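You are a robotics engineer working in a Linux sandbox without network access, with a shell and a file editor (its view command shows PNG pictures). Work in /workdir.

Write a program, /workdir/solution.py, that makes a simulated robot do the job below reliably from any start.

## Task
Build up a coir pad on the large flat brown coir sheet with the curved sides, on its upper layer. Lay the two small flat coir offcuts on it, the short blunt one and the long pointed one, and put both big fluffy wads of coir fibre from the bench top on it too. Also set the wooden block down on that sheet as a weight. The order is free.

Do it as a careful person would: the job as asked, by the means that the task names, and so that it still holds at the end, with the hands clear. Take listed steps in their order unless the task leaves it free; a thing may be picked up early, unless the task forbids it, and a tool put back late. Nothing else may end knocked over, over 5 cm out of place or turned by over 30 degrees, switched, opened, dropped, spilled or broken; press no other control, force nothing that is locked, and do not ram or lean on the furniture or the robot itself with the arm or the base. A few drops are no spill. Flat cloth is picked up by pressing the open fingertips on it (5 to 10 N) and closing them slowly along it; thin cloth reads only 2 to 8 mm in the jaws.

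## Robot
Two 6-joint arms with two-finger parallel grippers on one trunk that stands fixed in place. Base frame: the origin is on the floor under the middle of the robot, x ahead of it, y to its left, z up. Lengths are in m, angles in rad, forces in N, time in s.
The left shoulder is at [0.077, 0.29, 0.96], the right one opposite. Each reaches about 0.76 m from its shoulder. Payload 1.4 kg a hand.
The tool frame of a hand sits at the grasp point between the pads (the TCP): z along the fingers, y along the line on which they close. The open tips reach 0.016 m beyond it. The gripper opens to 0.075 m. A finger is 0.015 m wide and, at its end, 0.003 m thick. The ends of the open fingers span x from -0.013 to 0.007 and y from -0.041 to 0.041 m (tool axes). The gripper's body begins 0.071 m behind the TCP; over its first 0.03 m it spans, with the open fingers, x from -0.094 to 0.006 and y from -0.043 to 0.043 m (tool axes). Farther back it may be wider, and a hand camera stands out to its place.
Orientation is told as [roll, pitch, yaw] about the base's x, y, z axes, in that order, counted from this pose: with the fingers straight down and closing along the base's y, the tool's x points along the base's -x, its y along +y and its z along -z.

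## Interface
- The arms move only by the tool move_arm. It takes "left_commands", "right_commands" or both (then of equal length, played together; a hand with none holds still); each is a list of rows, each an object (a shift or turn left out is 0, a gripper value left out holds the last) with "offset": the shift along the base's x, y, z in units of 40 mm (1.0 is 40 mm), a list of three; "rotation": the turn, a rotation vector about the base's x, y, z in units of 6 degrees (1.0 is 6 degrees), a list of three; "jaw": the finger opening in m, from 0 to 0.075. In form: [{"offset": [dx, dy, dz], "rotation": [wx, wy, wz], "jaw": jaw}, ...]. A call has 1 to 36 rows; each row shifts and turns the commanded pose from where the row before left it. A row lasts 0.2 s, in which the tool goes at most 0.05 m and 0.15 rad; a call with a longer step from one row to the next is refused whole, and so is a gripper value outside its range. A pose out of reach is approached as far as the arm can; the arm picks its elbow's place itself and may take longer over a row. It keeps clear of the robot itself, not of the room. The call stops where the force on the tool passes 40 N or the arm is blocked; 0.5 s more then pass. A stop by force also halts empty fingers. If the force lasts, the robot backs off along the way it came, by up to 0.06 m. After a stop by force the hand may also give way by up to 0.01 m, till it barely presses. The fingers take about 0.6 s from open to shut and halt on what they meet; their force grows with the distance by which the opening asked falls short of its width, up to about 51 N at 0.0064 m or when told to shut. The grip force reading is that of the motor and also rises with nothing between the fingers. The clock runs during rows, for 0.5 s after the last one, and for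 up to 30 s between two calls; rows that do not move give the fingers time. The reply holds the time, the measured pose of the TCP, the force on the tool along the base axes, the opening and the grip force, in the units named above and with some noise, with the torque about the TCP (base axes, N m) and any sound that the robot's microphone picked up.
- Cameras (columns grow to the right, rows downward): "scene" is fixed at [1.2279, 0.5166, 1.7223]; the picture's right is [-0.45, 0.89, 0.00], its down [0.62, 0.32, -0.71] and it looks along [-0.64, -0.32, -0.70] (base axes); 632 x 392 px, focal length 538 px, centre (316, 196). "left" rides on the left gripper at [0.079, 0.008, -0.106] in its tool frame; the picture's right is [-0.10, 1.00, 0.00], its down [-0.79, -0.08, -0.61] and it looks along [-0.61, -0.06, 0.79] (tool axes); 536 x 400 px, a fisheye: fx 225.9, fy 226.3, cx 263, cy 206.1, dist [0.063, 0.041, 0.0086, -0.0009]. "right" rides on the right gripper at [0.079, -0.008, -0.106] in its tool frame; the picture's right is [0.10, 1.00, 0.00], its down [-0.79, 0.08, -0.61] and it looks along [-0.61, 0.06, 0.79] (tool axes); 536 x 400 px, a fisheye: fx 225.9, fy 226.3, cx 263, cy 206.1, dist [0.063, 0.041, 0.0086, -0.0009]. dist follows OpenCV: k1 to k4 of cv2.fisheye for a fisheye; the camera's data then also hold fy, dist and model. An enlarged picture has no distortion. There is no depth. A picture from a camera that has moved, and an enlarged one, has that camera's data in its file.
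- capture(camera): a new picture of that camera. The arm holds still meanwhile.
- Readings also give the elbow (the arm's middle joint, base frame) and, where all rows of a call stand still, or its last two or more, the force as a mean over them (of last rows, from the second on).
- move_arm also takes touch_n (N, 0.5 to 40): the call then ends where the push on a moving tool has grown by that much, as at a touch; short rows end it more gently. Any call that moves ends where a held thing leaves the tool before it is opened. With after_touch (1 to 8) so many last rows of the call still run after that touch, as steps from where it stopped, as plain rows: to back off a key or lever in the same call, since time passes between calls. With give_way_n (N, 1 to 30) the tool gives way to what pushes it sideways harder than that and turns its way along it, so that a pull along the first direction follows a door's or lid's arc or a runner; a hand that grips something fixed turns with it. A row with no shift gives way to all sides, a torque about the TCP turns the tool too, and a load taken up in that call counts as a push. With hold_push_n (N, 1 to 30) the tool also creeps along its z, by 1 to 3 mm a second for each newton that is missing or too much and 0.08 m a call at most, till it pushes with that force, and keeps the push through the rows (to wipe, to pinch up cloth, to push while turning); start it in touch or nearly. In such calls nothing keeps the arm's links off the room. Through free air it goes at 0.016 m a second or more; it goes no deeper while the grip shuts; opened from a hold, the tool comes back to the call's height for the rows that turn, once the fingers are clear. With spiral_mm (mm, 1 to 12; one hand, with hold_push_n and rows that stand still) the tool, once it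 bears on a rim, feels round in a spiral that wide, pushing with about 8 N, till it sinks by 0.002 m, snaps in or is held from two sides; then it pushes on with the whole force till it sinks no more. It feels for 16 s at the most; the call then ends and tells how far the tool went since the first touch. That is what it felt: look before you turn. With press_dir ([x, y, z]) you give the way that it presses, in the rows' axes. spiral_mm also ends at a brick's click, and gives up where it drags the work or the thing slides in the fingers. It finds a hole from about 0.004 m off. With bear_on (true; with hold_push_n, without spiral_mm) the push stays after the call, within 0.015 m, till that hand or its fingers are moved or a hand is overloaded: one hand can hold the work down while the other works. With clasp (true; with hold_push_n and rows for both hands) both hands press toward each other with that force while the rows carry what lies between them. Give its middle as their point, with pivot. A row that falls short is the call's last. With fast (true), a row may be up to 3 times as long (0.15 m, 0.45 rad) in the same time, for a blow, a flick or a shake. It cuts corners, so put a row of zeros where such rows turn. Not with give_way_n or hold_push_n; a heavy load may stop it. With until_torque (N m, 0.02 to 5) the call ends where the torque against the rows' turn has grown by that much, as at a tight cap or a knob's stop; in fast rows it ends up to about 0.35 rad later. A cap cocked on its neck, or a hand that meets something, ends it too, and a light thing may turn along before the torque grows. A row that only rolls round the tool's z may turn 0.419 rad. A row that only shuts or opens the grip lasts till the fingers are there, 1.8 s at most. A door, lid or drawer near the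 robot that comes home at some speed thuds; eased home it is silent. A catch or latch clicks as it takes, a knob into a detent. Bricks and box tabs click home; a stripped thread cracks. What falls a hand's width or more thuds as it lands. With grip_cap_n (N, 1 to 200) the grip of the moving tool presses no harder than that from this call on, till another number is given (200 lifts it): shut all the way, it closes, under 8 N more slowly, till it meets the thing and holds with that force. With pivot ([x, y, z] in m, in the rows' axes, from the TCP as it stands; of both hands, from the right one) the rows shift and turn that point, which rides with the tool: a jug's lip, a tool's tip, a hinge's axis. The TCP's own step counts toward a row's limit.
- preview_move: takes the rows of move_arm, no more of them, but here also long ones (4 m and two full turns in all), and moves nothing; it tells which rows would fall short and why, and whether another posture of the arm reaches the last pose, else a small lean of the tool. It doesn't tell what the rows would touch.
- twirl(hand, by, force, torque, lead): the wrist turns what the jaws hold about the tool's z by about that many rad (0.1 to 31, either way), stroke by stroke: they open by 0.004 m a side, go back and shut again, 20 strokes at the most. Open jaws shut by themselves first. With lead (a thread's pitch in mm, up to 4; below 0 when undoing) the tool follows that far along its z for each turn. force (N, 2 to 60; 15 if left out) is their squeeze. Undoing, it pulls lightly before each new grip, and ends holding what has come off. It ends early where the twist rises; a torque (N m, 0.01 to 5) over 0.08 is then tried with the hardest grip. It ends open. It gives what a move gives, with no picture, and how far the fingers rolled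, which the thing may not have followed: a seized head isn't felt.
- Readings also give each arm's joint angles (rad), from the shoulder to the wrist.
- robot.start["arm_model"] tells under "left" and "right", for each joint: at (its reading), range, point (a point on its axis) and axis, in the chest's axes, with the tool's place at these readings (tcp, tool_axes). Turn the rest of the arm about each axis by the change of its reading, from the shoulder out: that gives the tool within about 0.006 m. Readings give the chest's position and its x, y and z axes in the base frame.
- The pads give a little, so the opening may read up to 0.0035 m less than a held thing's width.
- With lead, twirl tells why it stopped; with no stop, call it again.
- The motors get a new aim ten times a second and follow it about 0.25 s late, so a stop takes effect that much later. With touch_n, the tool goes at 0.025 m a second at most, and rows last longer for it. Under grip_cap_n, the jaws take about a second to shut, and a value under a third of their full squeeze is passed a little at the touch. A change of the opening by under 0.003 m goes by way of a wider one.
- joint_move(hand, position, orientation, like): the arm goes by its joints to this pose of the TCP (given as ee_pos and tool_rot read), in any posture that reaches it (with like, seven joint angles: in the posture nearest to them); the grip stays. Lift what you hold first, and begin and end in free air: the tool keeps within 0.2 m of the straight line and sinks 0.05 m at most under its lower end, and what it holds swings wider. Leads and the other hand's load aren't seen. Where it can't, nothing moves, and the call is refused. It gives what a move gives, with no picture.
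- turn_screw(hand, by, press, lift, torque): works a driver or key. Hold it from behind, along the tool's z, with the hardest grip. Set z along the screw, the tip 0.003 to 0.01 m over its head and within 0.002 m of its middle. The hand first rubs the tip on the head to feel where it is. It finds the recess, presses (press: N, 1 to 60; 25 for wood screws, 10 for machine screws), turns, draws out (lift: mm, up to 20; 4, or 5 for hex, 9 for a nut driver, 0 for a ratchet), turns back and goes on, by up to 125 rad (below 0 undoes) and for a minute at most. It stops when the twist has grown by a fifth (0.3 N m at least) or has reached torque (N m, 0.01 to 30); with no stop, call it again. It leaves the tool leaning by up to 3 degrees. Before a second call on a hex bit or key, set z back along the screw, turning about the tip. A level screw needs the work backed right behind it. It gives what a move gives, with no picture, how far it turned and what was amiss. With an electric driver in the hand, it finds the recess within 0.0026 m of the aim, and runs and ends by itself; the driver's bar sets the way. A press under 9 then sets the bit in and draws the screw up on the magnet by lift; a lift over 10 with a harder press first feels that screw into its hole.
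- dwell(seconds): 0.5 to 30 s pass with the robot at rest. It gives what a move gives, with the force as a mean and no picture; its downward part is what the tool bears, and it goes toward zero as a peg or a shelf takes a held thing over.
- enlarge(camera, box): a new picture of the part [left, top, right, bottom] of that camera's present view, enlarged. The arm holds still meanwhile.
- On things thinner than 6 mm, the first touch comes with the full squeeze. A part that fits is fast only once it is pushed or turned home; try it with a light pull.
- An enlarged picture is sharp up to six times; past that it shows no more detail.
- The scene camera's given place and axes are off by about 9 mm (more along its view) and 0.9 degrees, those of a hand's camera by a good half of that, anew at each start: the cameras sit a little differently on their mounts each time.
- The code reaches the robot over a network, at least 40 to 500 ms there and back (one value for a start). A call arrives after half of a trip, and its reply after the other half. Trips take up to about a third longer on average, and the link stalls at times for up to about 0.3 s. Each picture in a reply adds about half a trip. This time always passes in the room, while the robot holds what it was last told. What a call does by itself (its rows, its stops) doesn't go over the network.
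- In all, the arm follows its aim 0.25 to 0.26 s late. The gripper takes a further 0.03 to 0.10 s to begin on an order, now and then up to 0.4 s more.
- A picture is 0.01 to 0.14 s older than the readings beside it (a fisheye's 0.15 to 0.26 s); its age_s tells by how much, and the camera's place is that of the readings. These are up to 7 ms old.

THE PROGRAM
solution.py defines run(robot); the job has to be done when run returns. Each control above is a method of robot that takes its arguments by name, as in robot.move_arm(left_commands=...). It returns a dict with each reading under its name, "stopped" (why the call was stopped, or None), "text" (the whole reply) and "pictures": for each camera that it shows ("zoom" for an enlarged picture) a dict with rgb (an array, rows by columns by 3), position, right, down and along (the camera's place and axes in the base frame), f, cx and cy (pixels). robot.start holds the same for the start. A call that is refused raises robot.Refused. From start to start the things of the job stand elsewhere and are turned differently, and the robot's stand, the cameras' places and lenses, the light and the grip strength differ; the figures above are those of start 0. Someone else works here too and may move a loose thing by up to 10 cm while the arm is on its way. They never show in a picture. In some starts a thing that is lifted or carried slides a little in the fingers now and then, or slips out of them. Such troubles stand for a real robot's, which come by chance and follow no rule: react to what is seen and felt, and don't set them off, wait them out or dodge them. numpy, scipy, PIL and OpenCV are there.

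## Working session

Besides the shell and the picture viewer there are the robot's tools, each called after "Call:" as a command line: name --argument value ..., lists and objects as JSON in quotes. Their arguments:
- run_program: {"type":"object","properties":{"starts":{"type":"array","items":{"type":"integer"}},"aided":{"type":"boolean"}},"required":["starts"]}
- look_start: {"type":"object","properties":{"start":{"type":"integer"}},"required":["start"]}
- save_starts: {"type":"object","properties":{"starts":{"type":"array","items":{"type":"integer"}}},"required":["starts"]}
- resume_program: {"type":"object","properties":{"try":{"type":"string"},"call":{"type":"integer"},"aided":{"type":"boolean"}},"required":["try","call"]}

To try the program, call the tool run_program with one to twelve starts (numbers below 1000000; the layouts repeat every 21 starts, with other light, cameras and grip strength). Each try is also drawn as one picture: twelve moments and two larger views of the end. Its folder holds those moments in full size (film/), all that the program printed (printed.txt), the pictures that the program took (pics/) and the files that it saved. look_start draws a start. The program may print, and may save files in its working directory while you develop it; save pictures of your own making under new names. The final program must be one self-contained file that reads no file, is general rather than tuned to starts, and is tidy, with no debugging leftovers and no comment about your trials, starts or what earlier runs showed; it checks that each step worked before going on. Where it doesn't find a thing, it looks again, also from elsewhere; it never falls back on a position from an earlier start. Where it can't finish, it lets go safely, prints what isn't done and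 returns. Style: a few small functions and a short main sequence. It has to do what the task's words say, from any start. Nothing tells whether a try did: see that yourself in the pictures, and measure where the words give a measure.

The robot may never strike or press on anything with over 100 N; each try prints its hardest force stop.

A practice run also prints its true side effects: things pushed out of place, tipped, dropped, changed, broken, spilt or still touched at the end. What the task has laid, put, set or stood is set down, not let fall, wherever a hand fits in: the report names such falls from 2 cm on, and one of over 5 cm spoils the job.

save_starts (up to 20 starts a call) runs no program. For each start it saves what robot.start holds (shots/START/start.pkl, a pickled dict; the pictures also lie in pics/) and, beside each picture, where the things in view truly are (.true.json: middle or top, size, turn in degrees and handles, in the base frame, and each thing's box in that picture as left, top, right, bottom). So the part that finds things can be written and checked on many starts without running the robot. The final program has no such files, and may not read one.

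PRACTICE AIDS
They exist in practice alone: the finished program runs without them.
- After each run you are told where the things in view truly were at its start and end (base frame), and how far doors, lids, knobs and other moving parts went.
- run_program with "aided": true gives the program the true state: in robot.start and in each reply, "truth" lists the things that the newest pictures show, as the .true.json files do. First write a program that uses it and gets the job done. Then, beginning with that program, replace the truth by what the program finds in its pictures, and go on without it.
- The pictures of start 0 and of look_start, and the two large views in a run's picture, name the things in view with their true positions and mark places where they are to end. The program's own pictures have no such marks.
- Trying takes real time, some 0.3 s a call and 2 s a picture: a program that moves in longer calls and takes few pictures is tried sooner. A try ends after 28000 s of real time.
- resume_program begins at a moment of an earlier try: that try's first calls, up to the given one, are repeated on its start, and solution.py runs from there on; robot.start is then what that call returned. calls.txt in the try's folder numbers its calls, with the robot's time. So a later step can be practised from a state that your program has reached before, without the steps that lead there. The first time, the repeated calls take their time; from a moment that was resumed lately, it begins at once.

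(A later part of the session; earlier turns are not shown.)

Call:
run_program --starts '[300,301,302,303,304,305,306,307,308,309,310,311]'

```text
start 300: the program ran to its end; ended at 404 s after 223 calls; force stops 0; side effects: none; picture: runs/063_start300/film.png
truly, at the start (base frame, m): narrow coir offcut middle [0.43, -0.25, 0.751], its own corners [[0.388, -0.245, 0.751], [0.4, -0.277, 0.751], [0.468, -0.253, 0.751], [0.464, -0.226, 0.751]], 100% lying open; pale coir ply middle [0.465, -0.029, 0.752], its own corners [[0.296, 0.035, 0.752], [0.299, -0.064, 0.752], [0.632, -0.126, 0.752], [0.637, 0.057, 0.752]], 100% lying open; pointed coir offcut middle [0.317, -0.182, 0.751], its own corners [[0.239, -0.184, 0.751], [0.239, -0.19, 0.751], [0.397, -0.183, 0.751], [0.392, -0.154, 0.751]], 100% lying open; coir wad middle [0.433, 0.163, 0.77]; coir wad middle [0.601, 0.182, 0.763]; wooden pressing block middle [0.633, 0.322, 0.77], turned -40.0 degrees; long coir sheet middle [0.475, -0.029, 0.751], its own corners [[0.276, 0.036, 0.751], [0.278, -0.064, 0.751], [0.672, -0.126, 0.751], [0.679, 0.054, 0.751]], 100% lying open; stapler arm middle [0.395, 0.598, 0.788], turned to -0.0 degrees (shut 0.0, open 5.0)
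truly, at the end (base frame, m): narrow coir offcut middle [0.359, -0.04, 0.759], its own corners [[0.348, -0.078, 0.755], [0.381, -0.071, 0.754], [0.368, -0.007, 0.753], [0.34, -0.008, 0.753]], 100% lying open; pale coir ply middle [0.466, -0.042, 0.752], its own corners [[0.293, 0.007, 0.752], [0.304, -0.091, 0.752], [0.641, -0.125, 0.752], [0.631, 0.059, 0.752]], 100% lying open; pointed coir offcut middle [0.476, -0.088, 0.756], its own corners [[0.402, -0.069, 0.755], [0.4, -0.074, 0.756], [0.55, -0.11, 0.76], [0.553, -0.081, 0.76]], 100% lying open; coir wad middle [0.397, -0.034, 0.78]; coir wad middle [0.593, -0.043, 0.767]; wooden pressing block middle [0.495, -0.035, 0.773], turned -75.0 degrees; stapler arm middle [0.395, 0.598, 0.788], turned to -0.0 degrees (shut 0.0, open 5.0); black stapler middle [0.395, 0.6, 0.77], turned -82.0 degrees; plywood glue board middle [0.57, 0.585, 0.754], turned -90.0 degrees
truly, parts that move: stapler arm turns from 0 (shut) to 5 (open) degrees: -0 at the start, -0 to -0 on the way, -0 at the end

start 301: the program ran to its end; ended at 355 s after 217 calls; force stops 0; side effects: none; picture: runs/063_start301/film.png
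truly, at the start (base frame, m): narrow coir offcut middle [0.48, -0.25, 0.751], its own corners [[0.438, -0.246, 0.751], [0.45, -0.277, 0.751], [0.518, -0.253, 0.751], [0.514, -0.226, 0.751]], 100% lying open; pale coir ply middle [0.515, -0.029, 0.752], its own corners [[0.346, 0.035, 0.752], [0.349, -0.064, 0.752], [0.682, -0.126, 0.752], [0.687, 0.057, 0.752]], 100% lying open; pointed coir offcut middle [0.367, -0.182, 0.751], its own corners [[0.289, -0.184, 0.751], [0.289, -0.19, 0.751], [0.447, -0.183, 0.751], [0.442, -0.154, 0.751]], 100% lying open; coir wad middle [0.483, 0.163, 0.77]; coir wad middle [0.651, 0.182, 0.763]; wooden pressing block middle [0.669, 0.301, 0.77], turned 47.0 degrees; long coir sheet middle [0.525, -0.029, 0.751], its own corners [[0.326, 0.036, 0.751], [0.328, -0.064, 0.751], [0.722, -0.126, 0.751], [0.729, 0.054, 0.751]], 100% lying open
truly, at the end (base frame, m): narrow coir offcut middle [0.41, -0.035, 0.758], its own corners [[0.402, -0.069, 0.754], [0.434, -0.06, 0.754], [0.416, -0.004, 0.753], [0.389, -0.007, 0.754]], 100% lying open; pale coir ply middle [0.518, -0.045, 0.752], its own corners [[0.343, 0.0, 0.752], [0.357, -0.098, 0.752], [0.694, -0.123, 0.752], [0.68, 0.06, 0.752]], 100% lying open; pointed coir offcut middle [0.543, -0.094, 0.759], its own corners [[0.479, -0.068, 0.753], [0.476, -0.073, 0.753], [0.6, -0.12, 0.753], [0.605, -0.091, 0.753]], 100% lying open; coir wad middle [0.458, -0.035, 0.779]; coir wad middle [0.646, -0.041, 0.765]; wooden pressing block middle [0.547, -0.029, 0.773], turned -73.0 degrees; stapler arm middle [0.445, 0.598, 0.788], turned to -0.0 degrees (shut 0.0, open 5.0); black stapler middle [0.445, 0.6, 0.77], turned -82.0 degrees; plywood glue board middle [0.62, 0.585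, 0.754], turned -90.0 degrees
truly, parts that move: stapler arm turns from 0 (shut) to 5 (open) degrees: -0 at the start, -0 to -0 on the way, -0 at the end

start 302: the program ran to its end; ended at 354 s after 216 calls; force stops 0; side effects: none; picture: runs/063_start302/film.png
truly, at the start (base frame, m): narrow coir offcut middle [0.43, -0.3, 0.751], its own corners [[0.388, -0.296, 0.751], [0.4, -0.327, 0.751], [0.468, -0.303, 0.751], [0.464, -0.276, 0.751]], 100% lying open; pale coir ply middle [0.465, -0.079, 0.752], its own corners [[0.296, -0.015, 0.752], [0.299, -0.114, 0.752], [0.632, -0.176, 0.752], [0.637, 0.007, 0.752]], 100% lying open; pointed coir offcut middle [0.317, -0.232, 0.751], its own corners [[0.239, -0.234, 0.751], [0.239, -0.24, 0.751], [0.397, -0.233, 0.751], [0.392, -0.204, 0.751]], 100% lying open; coir wad middle [0.433, 0.113, 0.77]; coir wad middle [0.601, 0.132, 0.763]; wooden pressing block middle [0.456, 0.347, 0.77], turned 159.0 degrees; long coir sheet middle [0.475, -0.079, 0.751], its own corners [[0.276, -0.014, 0.751], [0.278, -0.114, 0.751], [0.672, -0.176, 0.751], [0.679, 0.004, 0.751]], 100% lying open
truly, at the end (base frame, m): narrow coir offcut middle [0.343, -0.069, 0.757], its own corners [[0.333, -0.107, 0.756], [0.365, -0.1, 0.755], [0.351, -0.034, 0.755], [0.324, -0.035, 0.756]], 100% lying open; pale coir ply middle [0.463, -0.084, 0.752], its own corners [[0.292, -0.025, 0.752], [0.297, -0.124, 0.752], [0.632, -0.178, 0.752], [0.633, 0.006, 0.752]], 100% lying open; pointed coir offcut middle [0.451, -0.138, 0.757], its own corners [[0.384, -0.106, 0.754], [0.381, -0.11, 0.754], [0.516, -0.174, 0.755], [0.525, -0.145, 0.754]], 100% lying open; coir wad middle [0.391, -0.055, 0.772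]; coir wad middle [0.582, -0.09, 0.765]; wooden pressing block middle [0.483, -0.073, 0.772], turned 102.0 degrees; stapler arm middle [0.395, 0.548, 0.788], turned to -0.0 degrees (shut 0.0, open 5.0); black stapler middle [0.395, 0.55, 0.77], turned -82.0 degrees; plywood glue board middle [0.57, 0.535, 0.754], turned -90.0 degrees; wooden stirring stick middle [0.56, 0.635, 0.753], turned 2.0 degrees; long coir sheet middle [0.473, -0.084, 0.751], its own corners [[0.272, -0.024, 0.751], [0.276, -0.124, 0.751], [0.672, -0.177, 0.751], [0.674, 0.004, 0.751]], 100% lying open
truly, parts that move: stapler arm turns from 0 (shut) to 5 (open) degrees: -0 at the start, -0 to -0 on the way, -0 at the end

start 303: the program ran to its end; ended at 389 s after 264 calls; force stops 0; side effects: none; picture: runs/063_start303/film.png
truly, at the start (base frame, m): narrow coir offcut middle [0.43, -0.35, 0.751], its own corners [[0.388, -0.346, 0.751], [0.4, -0.377, 0.751], [0.468, -0.353, 0.751], [0.464, -0.326, 0.751]], 100% lying open; pale coir ply middle [0.465, -0.129, 0.752], its own corners [[0.296, -0.065, 0.752], [0.299, -0.164, 0.752], [0.632, -0.226, 0.752], [0.637, -0.043, 0.752]], 100% lying open; pointed coir offcut middle [0.317, -0.282, 0.751], its own corners [[0.239, -0.284, 0.751], [0.239, -0.29, 0.751], [0.397, -0.283, 0.751], [0.392, -0.254, 0.751]], 100% lying open; coir wad middle [0.433, 0.063, 0.77]; coir wad middle [0.601, 0.082, 0.763]; wooden pressing block middle [0.737, 0.218, 0.77], turned -137.0 degrees; long coir sheet middle [0.475, -0.129, 0.751], its own corners [[0.276, -0.064, 0.751], [0.278, -0.164, 0.751], [0.672, -0.226, 0.751], [0.679, -0.046, 0.751]], 100% lying open; stapler arm middle [0.395, 0.498, 0.788], turned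 to -0.0 degrees (shut 0.0, open 5.0); black stapler middle [0.395, 0.5, 0.77], turned -82.0 degrees
truly, at the end (base frame, m): narrow coir offcut middle [0.326, -0.107, 0.757], its own corners [[0.315, -0.145, 0.757], [0.347, -0.139, 0.756], [0.336, -0.072, 0.753], [0.31, -0.072, 0.759]], 100% lying open; pale coir ply middle [0.45, -0.119, 0.752], its own corners [[0.278, -0.064, 0.752], [0.285, -0.163, 0.752], [0.621, -0.208, 0.752], [0.617, -0.024, 0.752]], 100% lying open; pointed coir offcut middle [0.445, -0.171, 0.757], its own corners [[0.374, -0.146, 0.755], [0.372, -0.151, 0.755], [0.513, -0.198, 0.757], [0.518, -0.168, 0.755]], 100% lying open; coir wad middle [0.373, -0.1, 0.774]; coir wad middle [0.588, -0.123, 0.765]; wooden pressing block middle [0.47, -0.103, 0.772], turned 104.0 degrees; stapler arm middle [0.395, 0.498, 0.788], turned to -0.0 degrees (shut 0.0, open 5.0); black stapler middle [0.395, 0.5, 0.77], turned -82.0 degrees; plywood glue board middle [0.57, 0.485, 0.754], turned -90.0 degrees; long coir sheet middle [0.46, -0.119, 0.751], its own corners [[0.258, -0.064, 0.75], [0.264, -0.164, 0.75], [0.661, -0.206, 0.751], [0.659, -0.026, 0.751]], 100% lying open; wooden stirring stick middle [0.56, 0.585, 0.753], turned 2.0 degrees; kitchen scale middle [0.48, 0.71, 0.759], turned 90.0 degrees
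truly, parts that move: stapler arm turns from 0 (shut) to 5 (open) degrees: -0 at the start, -0 to -0 on the way, -0 at the end

start 304: the program ran to its end; ended at 403 s after 256 calls; force stops 0; side effects: none; picture: runs/063_start304/film.png
truly, at the start (base frame, m): narrow coir offcut middle [0.38, -0.35, 0.751], its own corners [[0.338, -0.346, 0.751], [0.35, -0.377, 0.751], [0.418, -0.353, 0.751], [0.414, -0.326, 0.751]], 100% lying open; pale coir ply middle [0.415, -0.129, 0.752], its own corners [[0.246, -0.065, 0.752], [0.249, -0.164, 0.752], [0.582, -0.226, 0.752], [0.587, -0.043, 0.752]], 100% lying open; pointed coir offcut middle [0.267, -0.282, 0.751], its own corners [[0.189, -0.284, 0.751], [0.189, -0.29, 0.751], [0.347, -0.283, 0.751], [0.342, -0.254, 0.751]], 100% lying open; coir wad middle [0.383, 0.063, 0.77]; coir wad middle [0.551, 0.082, 0.763]; wooden pressing block middle [0.599, 0.202, 0.77], turned -108.0 degrees; long coir sheet middle [0.425, -0.129, 0.751], its own corners [[0.226, -0.064, 0.751], [0.228, -0.164, 0.751], [0.622, -0.226, 0.751], [0.629, -0.046, 0.751]], 100% lying open; stapler arm middle [0.345, 0.498, 0.788], turned to -0.0 degrees (shut 0.0, open 5.0)
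truly, at the end (base frame, m): narrow coir offcut middle [0.327, -0.118, 0.758], its own corners [[0.329, -0.079, 0.753], [0.301, -0.095, 0.76], [0.32, -0.153, 0.754], [0.347, -0.152, 0.753]], 100% lying open; pale coir ply middle [0.415, -0.131, 0.752], its own corners [[0.247, -0.067, 0.752], [0.249, -0.166, 0.752], [0.582, -0.228, 0.752], [0.588, -0.044, 0.752]], 100% lying open; pointed coir offcut middle [0.41, -0.186, 0.758], its own corners [[0.34, -0.163, 0.759], [0.337, -0.168, 0.759], [0.479, -0.212, 0.756], [0.484, -0.182, 0.754]], 100% lying open; coir wad middle [0.355, -0.104, 0.779]; coir wad middle [0.523, -0.138, 0.765]; wooden pressing block middle [0.438, -0.119, 0.772], turned 97.0 degrees; stapler arm middle [0.345, 0.498, 0.788], turned to -0.0 degrees (shut 0.0, open 5.0); black stapler middle [0.345, 0.5, 0.77], turned -82.0 degrees; plywood glue board middle [0.52, 0.485, 0.754], turned -90.0 degrees; wooden stirring stick middle [0.51, 0.585, 0.753], turned 2.0 degrees; long coir sheet middle [0.426, -0.131, 0.751], its own corners [[0.227, -0.066, 0.751], [0.228, -0.166, 0.751], [0.622, -0.228, 0.751], [0.629, -0.048, 0.751]], 100% lying open; kitchen scale middle [0.43, 0.71, 0.759], turned 90.0 degrees
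truly, parts that move: stapler arm turns from 0 (shut) to 5 (open) degrees: -0 at the start, -0 to -0 on the way, -0 at the end

start 305: the program ran to its end; ended at 389 s after 217 calls; force stops 0; side effects: none; picture: runs/063_start305/film.png
truly, at the start (base frame, m): narrow coir offcut middle [0.38, -0.3, 0.751], its own corners [[0.338, -0.296, 0.751], [0.35, -0.327, 0.751], [0.418, -0.303, 0.751], [0.414, -0.276, 0.751]], 100% lying open; pale coir ply middle [0.415, -0.079, 0.752], its own corners [[0.246, -0.015, 0.752], [0.249, -0.114, 0.752], [0.582, -0.176, 0.752], [0.587, 0.007, 0.752]], 100% lying open; pointed coir offcut middle [0.267, -0.232, 0.751], its own corners [[0.189, -0.234, 0.751], [0.189, -0.24, 0.751], [0.347, -0.233, 0.751], [0.342, -0.204, 0.751]], 100% lying open; coir wad middle [0.383, 0.113, 0.77]; coir wad middle [0.551, 0.132, 0.763]; wooden pressing block middle [0.563, 0.332, 0.77], turned -6.0 degrees; long coir sheet middle [0.425, -0.079, 0.751], its own corners [[0.226, -0.014, 0.751], [0.228, -0.114, 0.751], [0.622, -0.176, 0.751], [0.629, 0.004, 0.751]], 100% lying open
truly, at the end (base frame, m): narrow coir offcut middle [0.299, -0.082, 0.757], its own corners [[0.281, -0.118, 0.757], [0.315, -0.117, 0.756], [0.314, -0.049, 0.755], [0.287, -0.045, 0.757]], 100% lying open; pale coir ply middle [0.413, -0.088, 0.752], its own corners [[0.241, -0.032, 0.752], [0.248, -0.13, 0.752], [0.584, -0.178, 0.752], [0.581, 0.006, 0.752]], 100% lying open; pointed coir offcut middle [0.416, -0.141, 0.764], its own corners [[0.35, -0.121, 0.792], [0.348, -0.126, 0.793], [0.486, -0.164, 0.759], [0.489, -0.134, 0.759]], 100% lying open; coir wad middle [0.322, -0.062, 0.779]; coir wad middle [0.529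, -0.092, 0.765]; wooden pressing block middle [0.427, -0.078, 0.773], turned -78.0 degrees; stapler arm middle [0.345, 0.548, 0.788], turned to -0.0 degrees (shut 0.0, open 5.0); black stapler middle [0.345, 0.55, 0.77], turned -82.0 degrees; plywood glue board middle [0.52, 0.535, 0.754], turned -90.0 degrees; wooden stirring stick middle [0.51, 0.635, 0.753], turned 2.0 degrees; long coir sheet middle [0.423, -0.087, 0.751], its own corners [[0.221, -0.031, 0.751], [0.227, -0.131, 0.751], [0.624, -0.176, 0.751], [0.623, 0.004, 0.751]], 100% lying open; kitchen scale middle [0.43, 0.76, 0.759], turned 90.0 degrees
truly, parts that move: stapler arm turns from 0 (shut) to 5 (open) degrees: -0 at the start, -0 to -0 on the way, -0 at the end

start 306: the program ran to its end; ended at 401 s after 222 calls; force stops 0; side effects: none; picture: runs/063_start306/film.png
truly, at the start (base frame, m): narrow coir offcut middle [0.38, -0.3, 0.751], its own corners [[0.338, -0.296, 0.751], [0.35, -0.327, 0.751], [0.418, -0.303, 0.751], [0.414, -0.276, 0.751]], 100% lying open; pale coir ply middle [0.415, -0.079, 0.752], its own corners [[0.246, -0.015, 0.752], [0.249, -0.114, 0.752], [0.582, -0.176, 0.752], [0.587, 0.007, 0.752]], 100% lying open; pointed coir offcut middle [0.267, -0.232, 0.751], its own corners [[0.189, -0.234, 0.751], [0.189, -0.24, 0.751], [0.347, -0.233, 0.751], [0.342, -0.204, 0.751]], 100% lying open; coir wad middle [0.383, 0.113, 0.77]; coir wad middle [0.551, 0.132, 0.763]; wooden pressing block middle [0.477, 0.357, 0.77], turned -114.0 degrees; long coir sheet middle [0.425, -0.079, 0.751], its own corners [[0.226, -0.014, 0.751], [0.228, -0.114, 0.751], [0.622, -0.176, 0.751], [0.629, 0.004, 0.751]], 100% lying open; stapler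 arm middle [0.345, 0.548, 0.788], turned to -0.0 degrees (shut 0.0, open 5.0); black stapler middle [0.345, 0.55, 0.77], turned -82.0 degrees; plywood glue board middle [0.52, 0.535, 0.754], turned -90.0 degrees
truly, at the end (base frame, m): narrow coir offcut middle [0.283, -0.059, 0.757], its own corners [[0.269, -0.097, 0.755], [0.302, -0.092, 0.755], [0.294, -0.025, 0.754], [0.267, -0.024, 0.756]], 100% lying open; pale coir ply middle [0.404, -0.082, 0.752], its own corners [[0.234, -0.02, 0.752], [0.238, -0.119, 0.752], [0.572, -0.177, 0.752], [0.575, 0.006, 0.752]], 100% lying open; pointed coir offcut middle [0.39, -0.124, 0.757], its own corners [[0.317, -0.101, 0.759], [0.314, -0.106, 0.76], [0.462, -0.152, 0.758], [0.469, -0.123, 0.754]], 100% lying open; coir wad middle [0.328, -0.055, 0.776]; coir wad middle [0.517, -0.095, 0.765]; wooden pressing block middle [0.427, -0.074, 0.773], turned 100.0 degrees; stapler arm middle [0.345, 0.548, 0.788], turned to -0.0 degrees (shut 0.0, open 5.0); black stapler middle [0.345, 0.55, 0.77], turned -82.0 degrees; plywood glue board middle [0.52, 0.535, 0.754], turned -90.0 degrees; wooden stirring stick middle [0.51, 0.635, 0.753], turned 2.0 degrees; long coir sheet middle [0.414, -0.082, 0.751], its own corners [[0.214, -0.019, 0.751], [0.217, -0.119, 0.751], [0.612, -0.177, 0.751], [0.617, 0.003, 0.751]], 100% lying open; kitchen scale middle [0.43, 0.76, 0.759], turned 90.0 degrees
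truly, parts that move: stapler arm turns from 0 (shut) to 5 (open) degrees: -0 at the start, -0 to -0 on the way, -0 at the end

start 307: the program ran to its end; ended at 434 s after 250 calls; force stops 0; side effects: none; picture: runs/063_start307/film.png
truly, at the start (base frame, m): narrow coir offcut middle [0.43, -0.35, 0.751], its own corners [[0.388, -0.346, 0.751], [0.4, -0.377, 0.751], [0.468, -0.353, 0.751], [0.464, -0.326, 0.751]], 100% lying open; pale coir ply middle [0.465, -0.129, 0.752], its own corners [[0.296, -0.065, 0.752], [0.299, -0.164, 0.752], [0.632, -0.226, 0.752], [0.637, -0.043, 0.752]], 100% lying open; pointed coir offcut middle [0.317, -0.282, 0.751], its own corners [[0.239, -0.284, 0.751], [0.239, -0.29, 0.751], [0.397, -0.283, 0.751], [0.392, -0.254, 0.751]], 100% lying open; coir wad middle [0.433, 0.063, 0.77]; coir wad middle [0.601, 0.082, 0.763]; wooden pressing block middle [0.486, 0.295, 0.77], turned -170.0 degrees; long coir sheet middle [0.475, -0.129, 0.751], its own corners [[0.276, -0.064, 0.751], [0.278, -0.164, 0.751], [0.672, -0.226, 0.751], [0.679, -0.046, 0.751]], 100% lying open; stapler arm middle [0.395, 0.498, 0.788], turned to -0.0 degrees (shut 0.0, open 5.0); black stapler middle [0.395, 0.5, 0.77], turned -82.0 degrees
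truly, at the end (base frame, m): narrow coir offcut middle [0.354, -0.101, 0.757], its own corners [[0.341, -0.139, 0.755], [0.374, -0.133, 0.755], [0.364, -0.068, 0.755], [0.337, -0.066, 0.757]], 100% lying open; pale coir ply middle [0.464, -0.131, 0.752], its own corners [[0.295, -0.066, 0.752], [0.297, -0.165, 0.752], [0.63, -0.229, 0.752], [0.637, -0.046, 0.752]], 100% lying open; pointed coir offcut middle [0.449, -0.182, 0.758], its own corners [[0.38, -0.152, 0.755], [0.378, -0.157, 0.756], [0.516, -0.215, 0.755], [0.523, -0.186, 0.755]], 100% lying open; coir wad middle [0.393, -0.11, 0.778]; coir wad middle [0.582, -0.143, 0.765]; wooden pressing block middle [0.485, -0.117, 0.772], turned 109.0 degrees; stapler arm middle [0.395, 0.498, 0.788], turned to -0.0 degrees (shut 0.0, open 5.0); black stapler middle [0.395, 0.5, 0.77], turned -82.0 degrees; plywood glue board middle [0.57, 0.485, 0.754], turned -90.0 degrees; wooden stirring stick middle [0.56, 0.585, 0.753], turned 2.0 degrees; long coir sheet middle [0.474, -0.131, 0.751], its own corners [[0.275, -0.065, 0.751], [0.276, -0.165, 0.751], [0.67, -0.23, 0.751], [0.678, -0.049, 0.751]], 100% lying open; kitchen scale middle [0.48, 0.71, 0.759], turned 90.0 degrees
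truly, parts that move: stapler arm turns from 0 (shut) to 5 (open) degrees: -0 at the start, -0 to -0 on the way, -0 at the end

start 308: the program ran to its end; ended at 363 s after 212 calls; force stops 0; side effects: none; picture: runs/063_start308/film.png
truly, at the start (base frame, m): narrow coir offcut middle [0.38, -0.25, 0.751], its own corners [[0.338, -0.245, 0.751], [0.35, -0.277, 0.751], [0.418, -0.253, 0.751], [0.414, -0.226, 0.751]], 100% lying open; pale coir ply middle [0.415, -0.029, 0.752], its own corners [[0.246, 0.035, 0.752], [0.249, -0.064, 0.752], [0.582, -0.126, 0.752], [0.587, 0.057, 0.752]], 100% lying open; pointed coir offcut middle [0.267, -0.182, 0.751], its own corners [[0.189, -0.184, 0.751], [0.189, -0.19, 0.751], [0.347, -0.183, 0.751], [0.342, -0.154, 0.751]], 100% lying open; coir wad middle [0.383, 0.163, 0.77]; coir wad middle [0.551, 0.182, 0.763]; wooden pressing block middle [0.44, 0.368, 0.77], turned 14.0 degrees; long coir sheet middle [0.425, -0.029, 0.751], its own corners [[0.226, 0.036, 0.751], [0.228, -0.064, 0.751], [0.622, -0.126, 0.751], [0.629, 0.054, 0.751]], 100% lying open
truly, at the end (base frame, m): narrow coir offcut middle [0.303, -0.019, 0.757], its own corners [[0.286, -0.055, 0.755], [0.319, -0.054, 0.755], [0.318, 0.013, 0.755], [0.291, 0.017, 0.756]], 100% lying open; pale coir ply middle [0.413, -0.03, 0.752], its own corners [[0.243, 0.031, 0.752], [0.247, -0.068, 0.752], [0.581, -0.126, 0.752], [0.584, 0.058, 0.752]], 100% lying open; pointed coir offcut middle [0.412, -0.077, 0.757], its own corners [[0.344, -0.047, 0.753], [0.341, -0.052, 0.754], [0.478, -0.111, 0.757], [0.485, -0.082, 0.755]], 100% lying open; coir wad middle [0.349, -0.011, 0.774]; coir wad middle [0.531, -0.045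, 0.765]; wooden pressing block middle [0.438, -0.008, 0.772], turned -80.0 degrees; stapler arm middle [0.345, 0.598, 0.788], turned to -0.0 degrees (shut 0.0, open 5.0); black stapler middle [0.345, 0.6, 0.77], turned -82.0 degrees; plywood glue board middle [0.52, 0.585, 0.754], turned -90.0 degrees; wooden stirring stick middle [0.51, 0.685, 0.753], turned 2.0 degrees
truly, parts that move: stapler arm turns from 0 (shut) to 5 (open) degrees: -0 at the start, -0 to -0 on the way, -0 at the end

start 309: the program ran to its end; ended at 353 s after 224 calls; force stops 0; side effects: none; picture: runs/063_start309/film.png
truly, at the start (base frame, m): narrow coir offcut middle [0.38, -0.3, 0.751], its own corners [[0.338, -0.296, 0.751], [0.35, -0.327, 0.751], [0.418, -0.303, 0.751], [0.414, -0.276, 0.751]], 100% lying open; pale coir ply middle [0.415, -0.079, 0.752], its own corners [[0.246, -0.015, 0.752], [0.249, -0.114, 0.752], [0.582, -0.176, 0.752], [0.587, 0.007, 0.752]], 100% lying open; pointed coir offcut middle [0.267, -0.232, 0.751], its own corners [[0.189, -0.234, 0.751], [0.189, -0.24, 0.751], [0.347, -0.233, 0.751], [0.342, -0.204, 0.751]], 100% lying open; coir wad middle [0.383, 0.113, 0.77]; coir wad middle [0.551, 0.132, 0.763]; wooden pressing block middle [0.591, 0.273, 0.77], turned 85.0 degrees; long coir sheet middle [0.425, -0.079, 0.751], its own corners [[0.226, -0.014, 0.751], [0.228, -0.114, 0.751], [0.622, -0.176, 0.751], [0.629, 0.004, 0.751]], 100% lying open
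truly, at the end (base frame, m): narrow coir offcut middle [0.3, -0.06, 0.757], its own corners [[0.282, -0.095, 0.756], [0.315, -0.095, 0.755], [0.316, -0.028, 0.754], [0.289, -0.023, 0.756]], 100% lying open; pale coir ply middle [0.406, -0.082, 0.752], its own corners [[0.236, -0.021, 0.752], [0.241, -0.12, 0.752], [0.575, -0.176, 0.752], [0.577, 0.008, 0.752]], 100% lying open; pointed coir offcut middle [0.399, -0.127, 0.757], its own corners [[0.335, -0.09, 0.753], [0.331, -0.094, 0.753], [0.46, -0.168, 0.756], [0.471, -0.14, 0.754]], 100% lying open; coir wad middle [0.341, -0.067, 0.777]; coir wad middle [0.531, -0.088, 0.765]; wooden pressing block middle [0.433, -0.062, 0.772], turned -80.0 degrees; stapler arm middle [0.345, 0.548, 0.788], turned to -0.0 degrees (shut 0.0, open 5.0); black stapler middle [0.345, 0.55, 0.77], turned -82.0 degrees; plywood glue board middle [0.52, 0.535, 0.754], turned -90.0 degrees; wooden stirring stick middle [0.51, 0.635, 0.753], turned 2.0 degrees; long coir sheet middle [0.417, -0.082, 0.751], its own corners [[0.216, -0.021, 0.751], [0.22, -0.121, 0.751], [0.615, -0.175, 0.751], [0.618, 0.005, 0.751]], 100% lying open
truly, parts that move: stapler arm turns from 0 (shut) to 5 (open) degrees: -0 at the start, -0 to -0 on the way, -0 at the end

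start 310: the program ran to its end; ended at 459 s after 250 calls; force stops 0; side effects: none; picture: runs/063_start310/film.png
truly, at the start (base frame, m): narrow coir offcut middle [0.38, -0.3, 0.751], its own corners [[0.338, -0.296, 0.751], [0.35, -0.327, 0.751], [0.418, -0.303, 0.751], [0.414, -0.276, 0.751]], 100% lying open; pale coir ply middle [0.415, -0.079, 0.752], its own corners [[0.246, -0.015, 0.752], [0.249, -0.114, 0.752], [0.582, -0.176, 0.752], [0.587, 0.007, 0.752]], 100% lying open; pointed coir offcut middle [0.267, -0.232, 0.751], its own corners [[0.189, -0.234, 0.751], [0.189, -0.24, 0.751], [0.347, -0.233, 0.751], [0.342, -0.204, 0.751]], 100% lying open; coir wad middle [0.383, 0.113, 0.77]; coir wad middle [0.551, 0.132, 0.763]; wooden pressing block middle [0.466, 0.346, 0.77], turned -60.0 degrees; long coir sheet middle [0.425, -0.079, 0.751], its own corners [[0.226, -0.014, 0.751], [0.228, -0.114, 0.751], [0.622, -0.176, 0.751], [0.629, 0.004, 0.751]], 100% lying open; stapler arm middle [0.345, 0.548, 0.788], turned to -0.0 degrees (shut 0.0, open 5.0); black stapler middle [0.345, 0.55, 0.77], turned -82.0 degrees; sponge middle [0.7, -0.117, 0.766]; plywood glue board middle [0.52, 0.535, 0.754], turned -90.0 degrees
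truly, at the end (base frame, m): narrow coir offcut middle [0.344, -0.084, 0.762], its own corners [[0.374, -0.058, 0.763], [0.345, -0.048, 0.753], [0.318, -0.109, 0.753], [0.337, -0.124, 0.766]], 100% lying open; pale coir ply middle [0.414, -0.08, 0.752], its own corners [[0.245, -0.017, 0.752], [0.248, -0.116, 0.752], [0.581, -0.177, 0.752], [0.587, 0.006, 0.752]], 100% lying open; pointed coir offcut middle [0.422, -0.128, 0.762], its own corners [[0.355, -0.097, 0.78], [0.352, -0.102, 0.781], [0.487, -0.162, 0.768], [0.495, -0.133, 0.767]], 100% lying open; coir wad middle [0.333, -0.059, 0.784]; coir wad middle [0.549, -0.079, 0.765]; wooden pressing block middle [0.445, -0.073, 0.773], turned -80.0 degrees; stapler arm middle [0.345, 0.548, 0.788], turned to -0.0 degrees (shut 0.0, open 5.0); black stapler middle [0.345, 0.55, 0.77], turned -82.0 degrees; plywood glue board middle [0.52, 0.535, 0.754], turned -90.0 degrees; wooden stirring stick middle [0.51, 0.635, 0.753], turned 2.0 degrees; long coir sheet middle [0.425, -0.08, 0.751], its own corners [[0.225, -0.016, 0.751], [0.227, -0.116, 0.751], [0.622, -0.177, 0.751], [0.628, 0.003, 0.751]], 100% lying open; kitchen scale middle [0.43, 0.76, 0.759], turned 90.0 degrees
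truly, parts that move: stapler arm turns from 0 (shut) to 5 (open) degrees: -0 at the start, -0 to -0 on the way, -0 at the end

start 311: the program ran to its end; ended at 327 s after 222 calls; force stops 0; side effects: none; picture: runs/063_start311/film.png
truly, at the start (base frame, m): narrow coir offcut middle [0.38, -0.3, 0.751], its own corners [[0.338, -0.296, 0.751], [0.35, -0.327, 0.751], [0.418, -0.303, 0.751], [0.414, -0.276, 0.751]], 100% lying open; pale coir ply middle [0.415, -0.079, 0.752], its own corners [[0.246, -0.015, 0.752], [0.249, -0.114, 0.752], [0.582, -0.176, 0.752], [0.587, 0.007, 0.752]], 100% lying open; pointed coir offcut middle [0.267, -0.232, 0.751], its own corners [[0.189, -0.234, 0.751], [0.189, -0.24, 0.751], [0.347, -0.233, 0.751], [0.342, -0.204, 0.751]], 100% lying open; coir wad middle [0.383, 0.113, 0.77]; coir wad middle [0.551, 0.132, 0.763]; wooden pressing block middle [0.534, 0.305, 0.77], turned -136.0 degrees; long coir sheet middle [0.425, -0.079, 0.751], its own corners [[0.226, -0.014, 0.751], [0.228, -0.114, 0.751], [0.622, -0.176, 0.751], [0.629, 0.004, 0.751]], 100% lying open; stapler arm middle [0.345, 0.548, 0.788], turned to -0.0 degrees (shut 0.0, open 5.0)
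truly, at the end (base frame, m): narrow coir offcut middle [0.295, -0.064, 0.757], its own corners [[0.279, -0.101, 0.755], [0.313, -0.098, 0.755], [0.308, -0.031, 0.754], [0.281, -0.028, 0.755]], 100% lying open; pale coir ply middle [0.405, -0.081, 0.752], its own corners [[0.236, -0.019, 0.752], [0.239, -0.118, 0.752], [0.573, -0.177, 0.752], [0.577, 0.007, 0.752]], 100% lying open; pointed coir offcut middle [0.398, -0.136, 0.757], its own corners [[0.333, -0.098, 0.755], [0.33, -0.103, 0.755], [0.46, -0.175, 0.755], [0.471, -0.147, 0.755]], 100% lying open; coir wad middle [0.338, -0.061, 0.776]; coir wad middle [0.536, -0.087, 0.765]; wooden pressing block middle [0.434, -0.074, 0.772], turned 100.0 degrees; stapler arm middle [0.345, 0.548, 0.788], turned to -0.0 degrees (shut 0.0, open 5.0); black stapler middle [0.345, 0.55, 0.77], turned -82.0 degrees; plywood glue board middle [0.52, 0.535, 0.754], turned -90.0 degrees; wooden stirring stick middle [0.51, 0.635, 0.753], turned 2.0 degrees; long coir sheet middle [0.415, -0.081, 0.751], its own corners [[0.216, -0.018, 0.751], [0.218, -0.118, 0.751], [0.613, -0.176, 0.751], [0.618, 0.004, 0.751]], 100% lying open; kitchen scale middle [0.43, 0.76, 0.759], turned 90.0 degrees
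truly, parts that move: stapler arm turns from 0 (shut) to 5 (open) degrees: -0 at the start, -0 to -0 on the way, -0 at the end
```

```bash
cd /workdir; cmp solution.py dev/final_v6.py && echo same; ls runs | tail -14; for d in runs/063_*; do echo "== $d"; cat $d/printed.txt; done; wc solution.py
```

```text
same
063_start306
063_start307
063_start308
063_start309
063_start310
063_start311
c18_start1
c18_start19
c18_start22
c18_start26
c18_start33
c18_start4
c18_start7
c18_start9
== runs/063_start300
== runs/063_start301
== runs/063_start302
== runs/063_start303
== runs/063_start304
== runs/063_start305
== runs/063_start306
== runs/063_start307
== runs/063_start308
== runs/063_start309
== runs/063_start310
== runs/063_start311
 1148  6384 51689 solution.py
```

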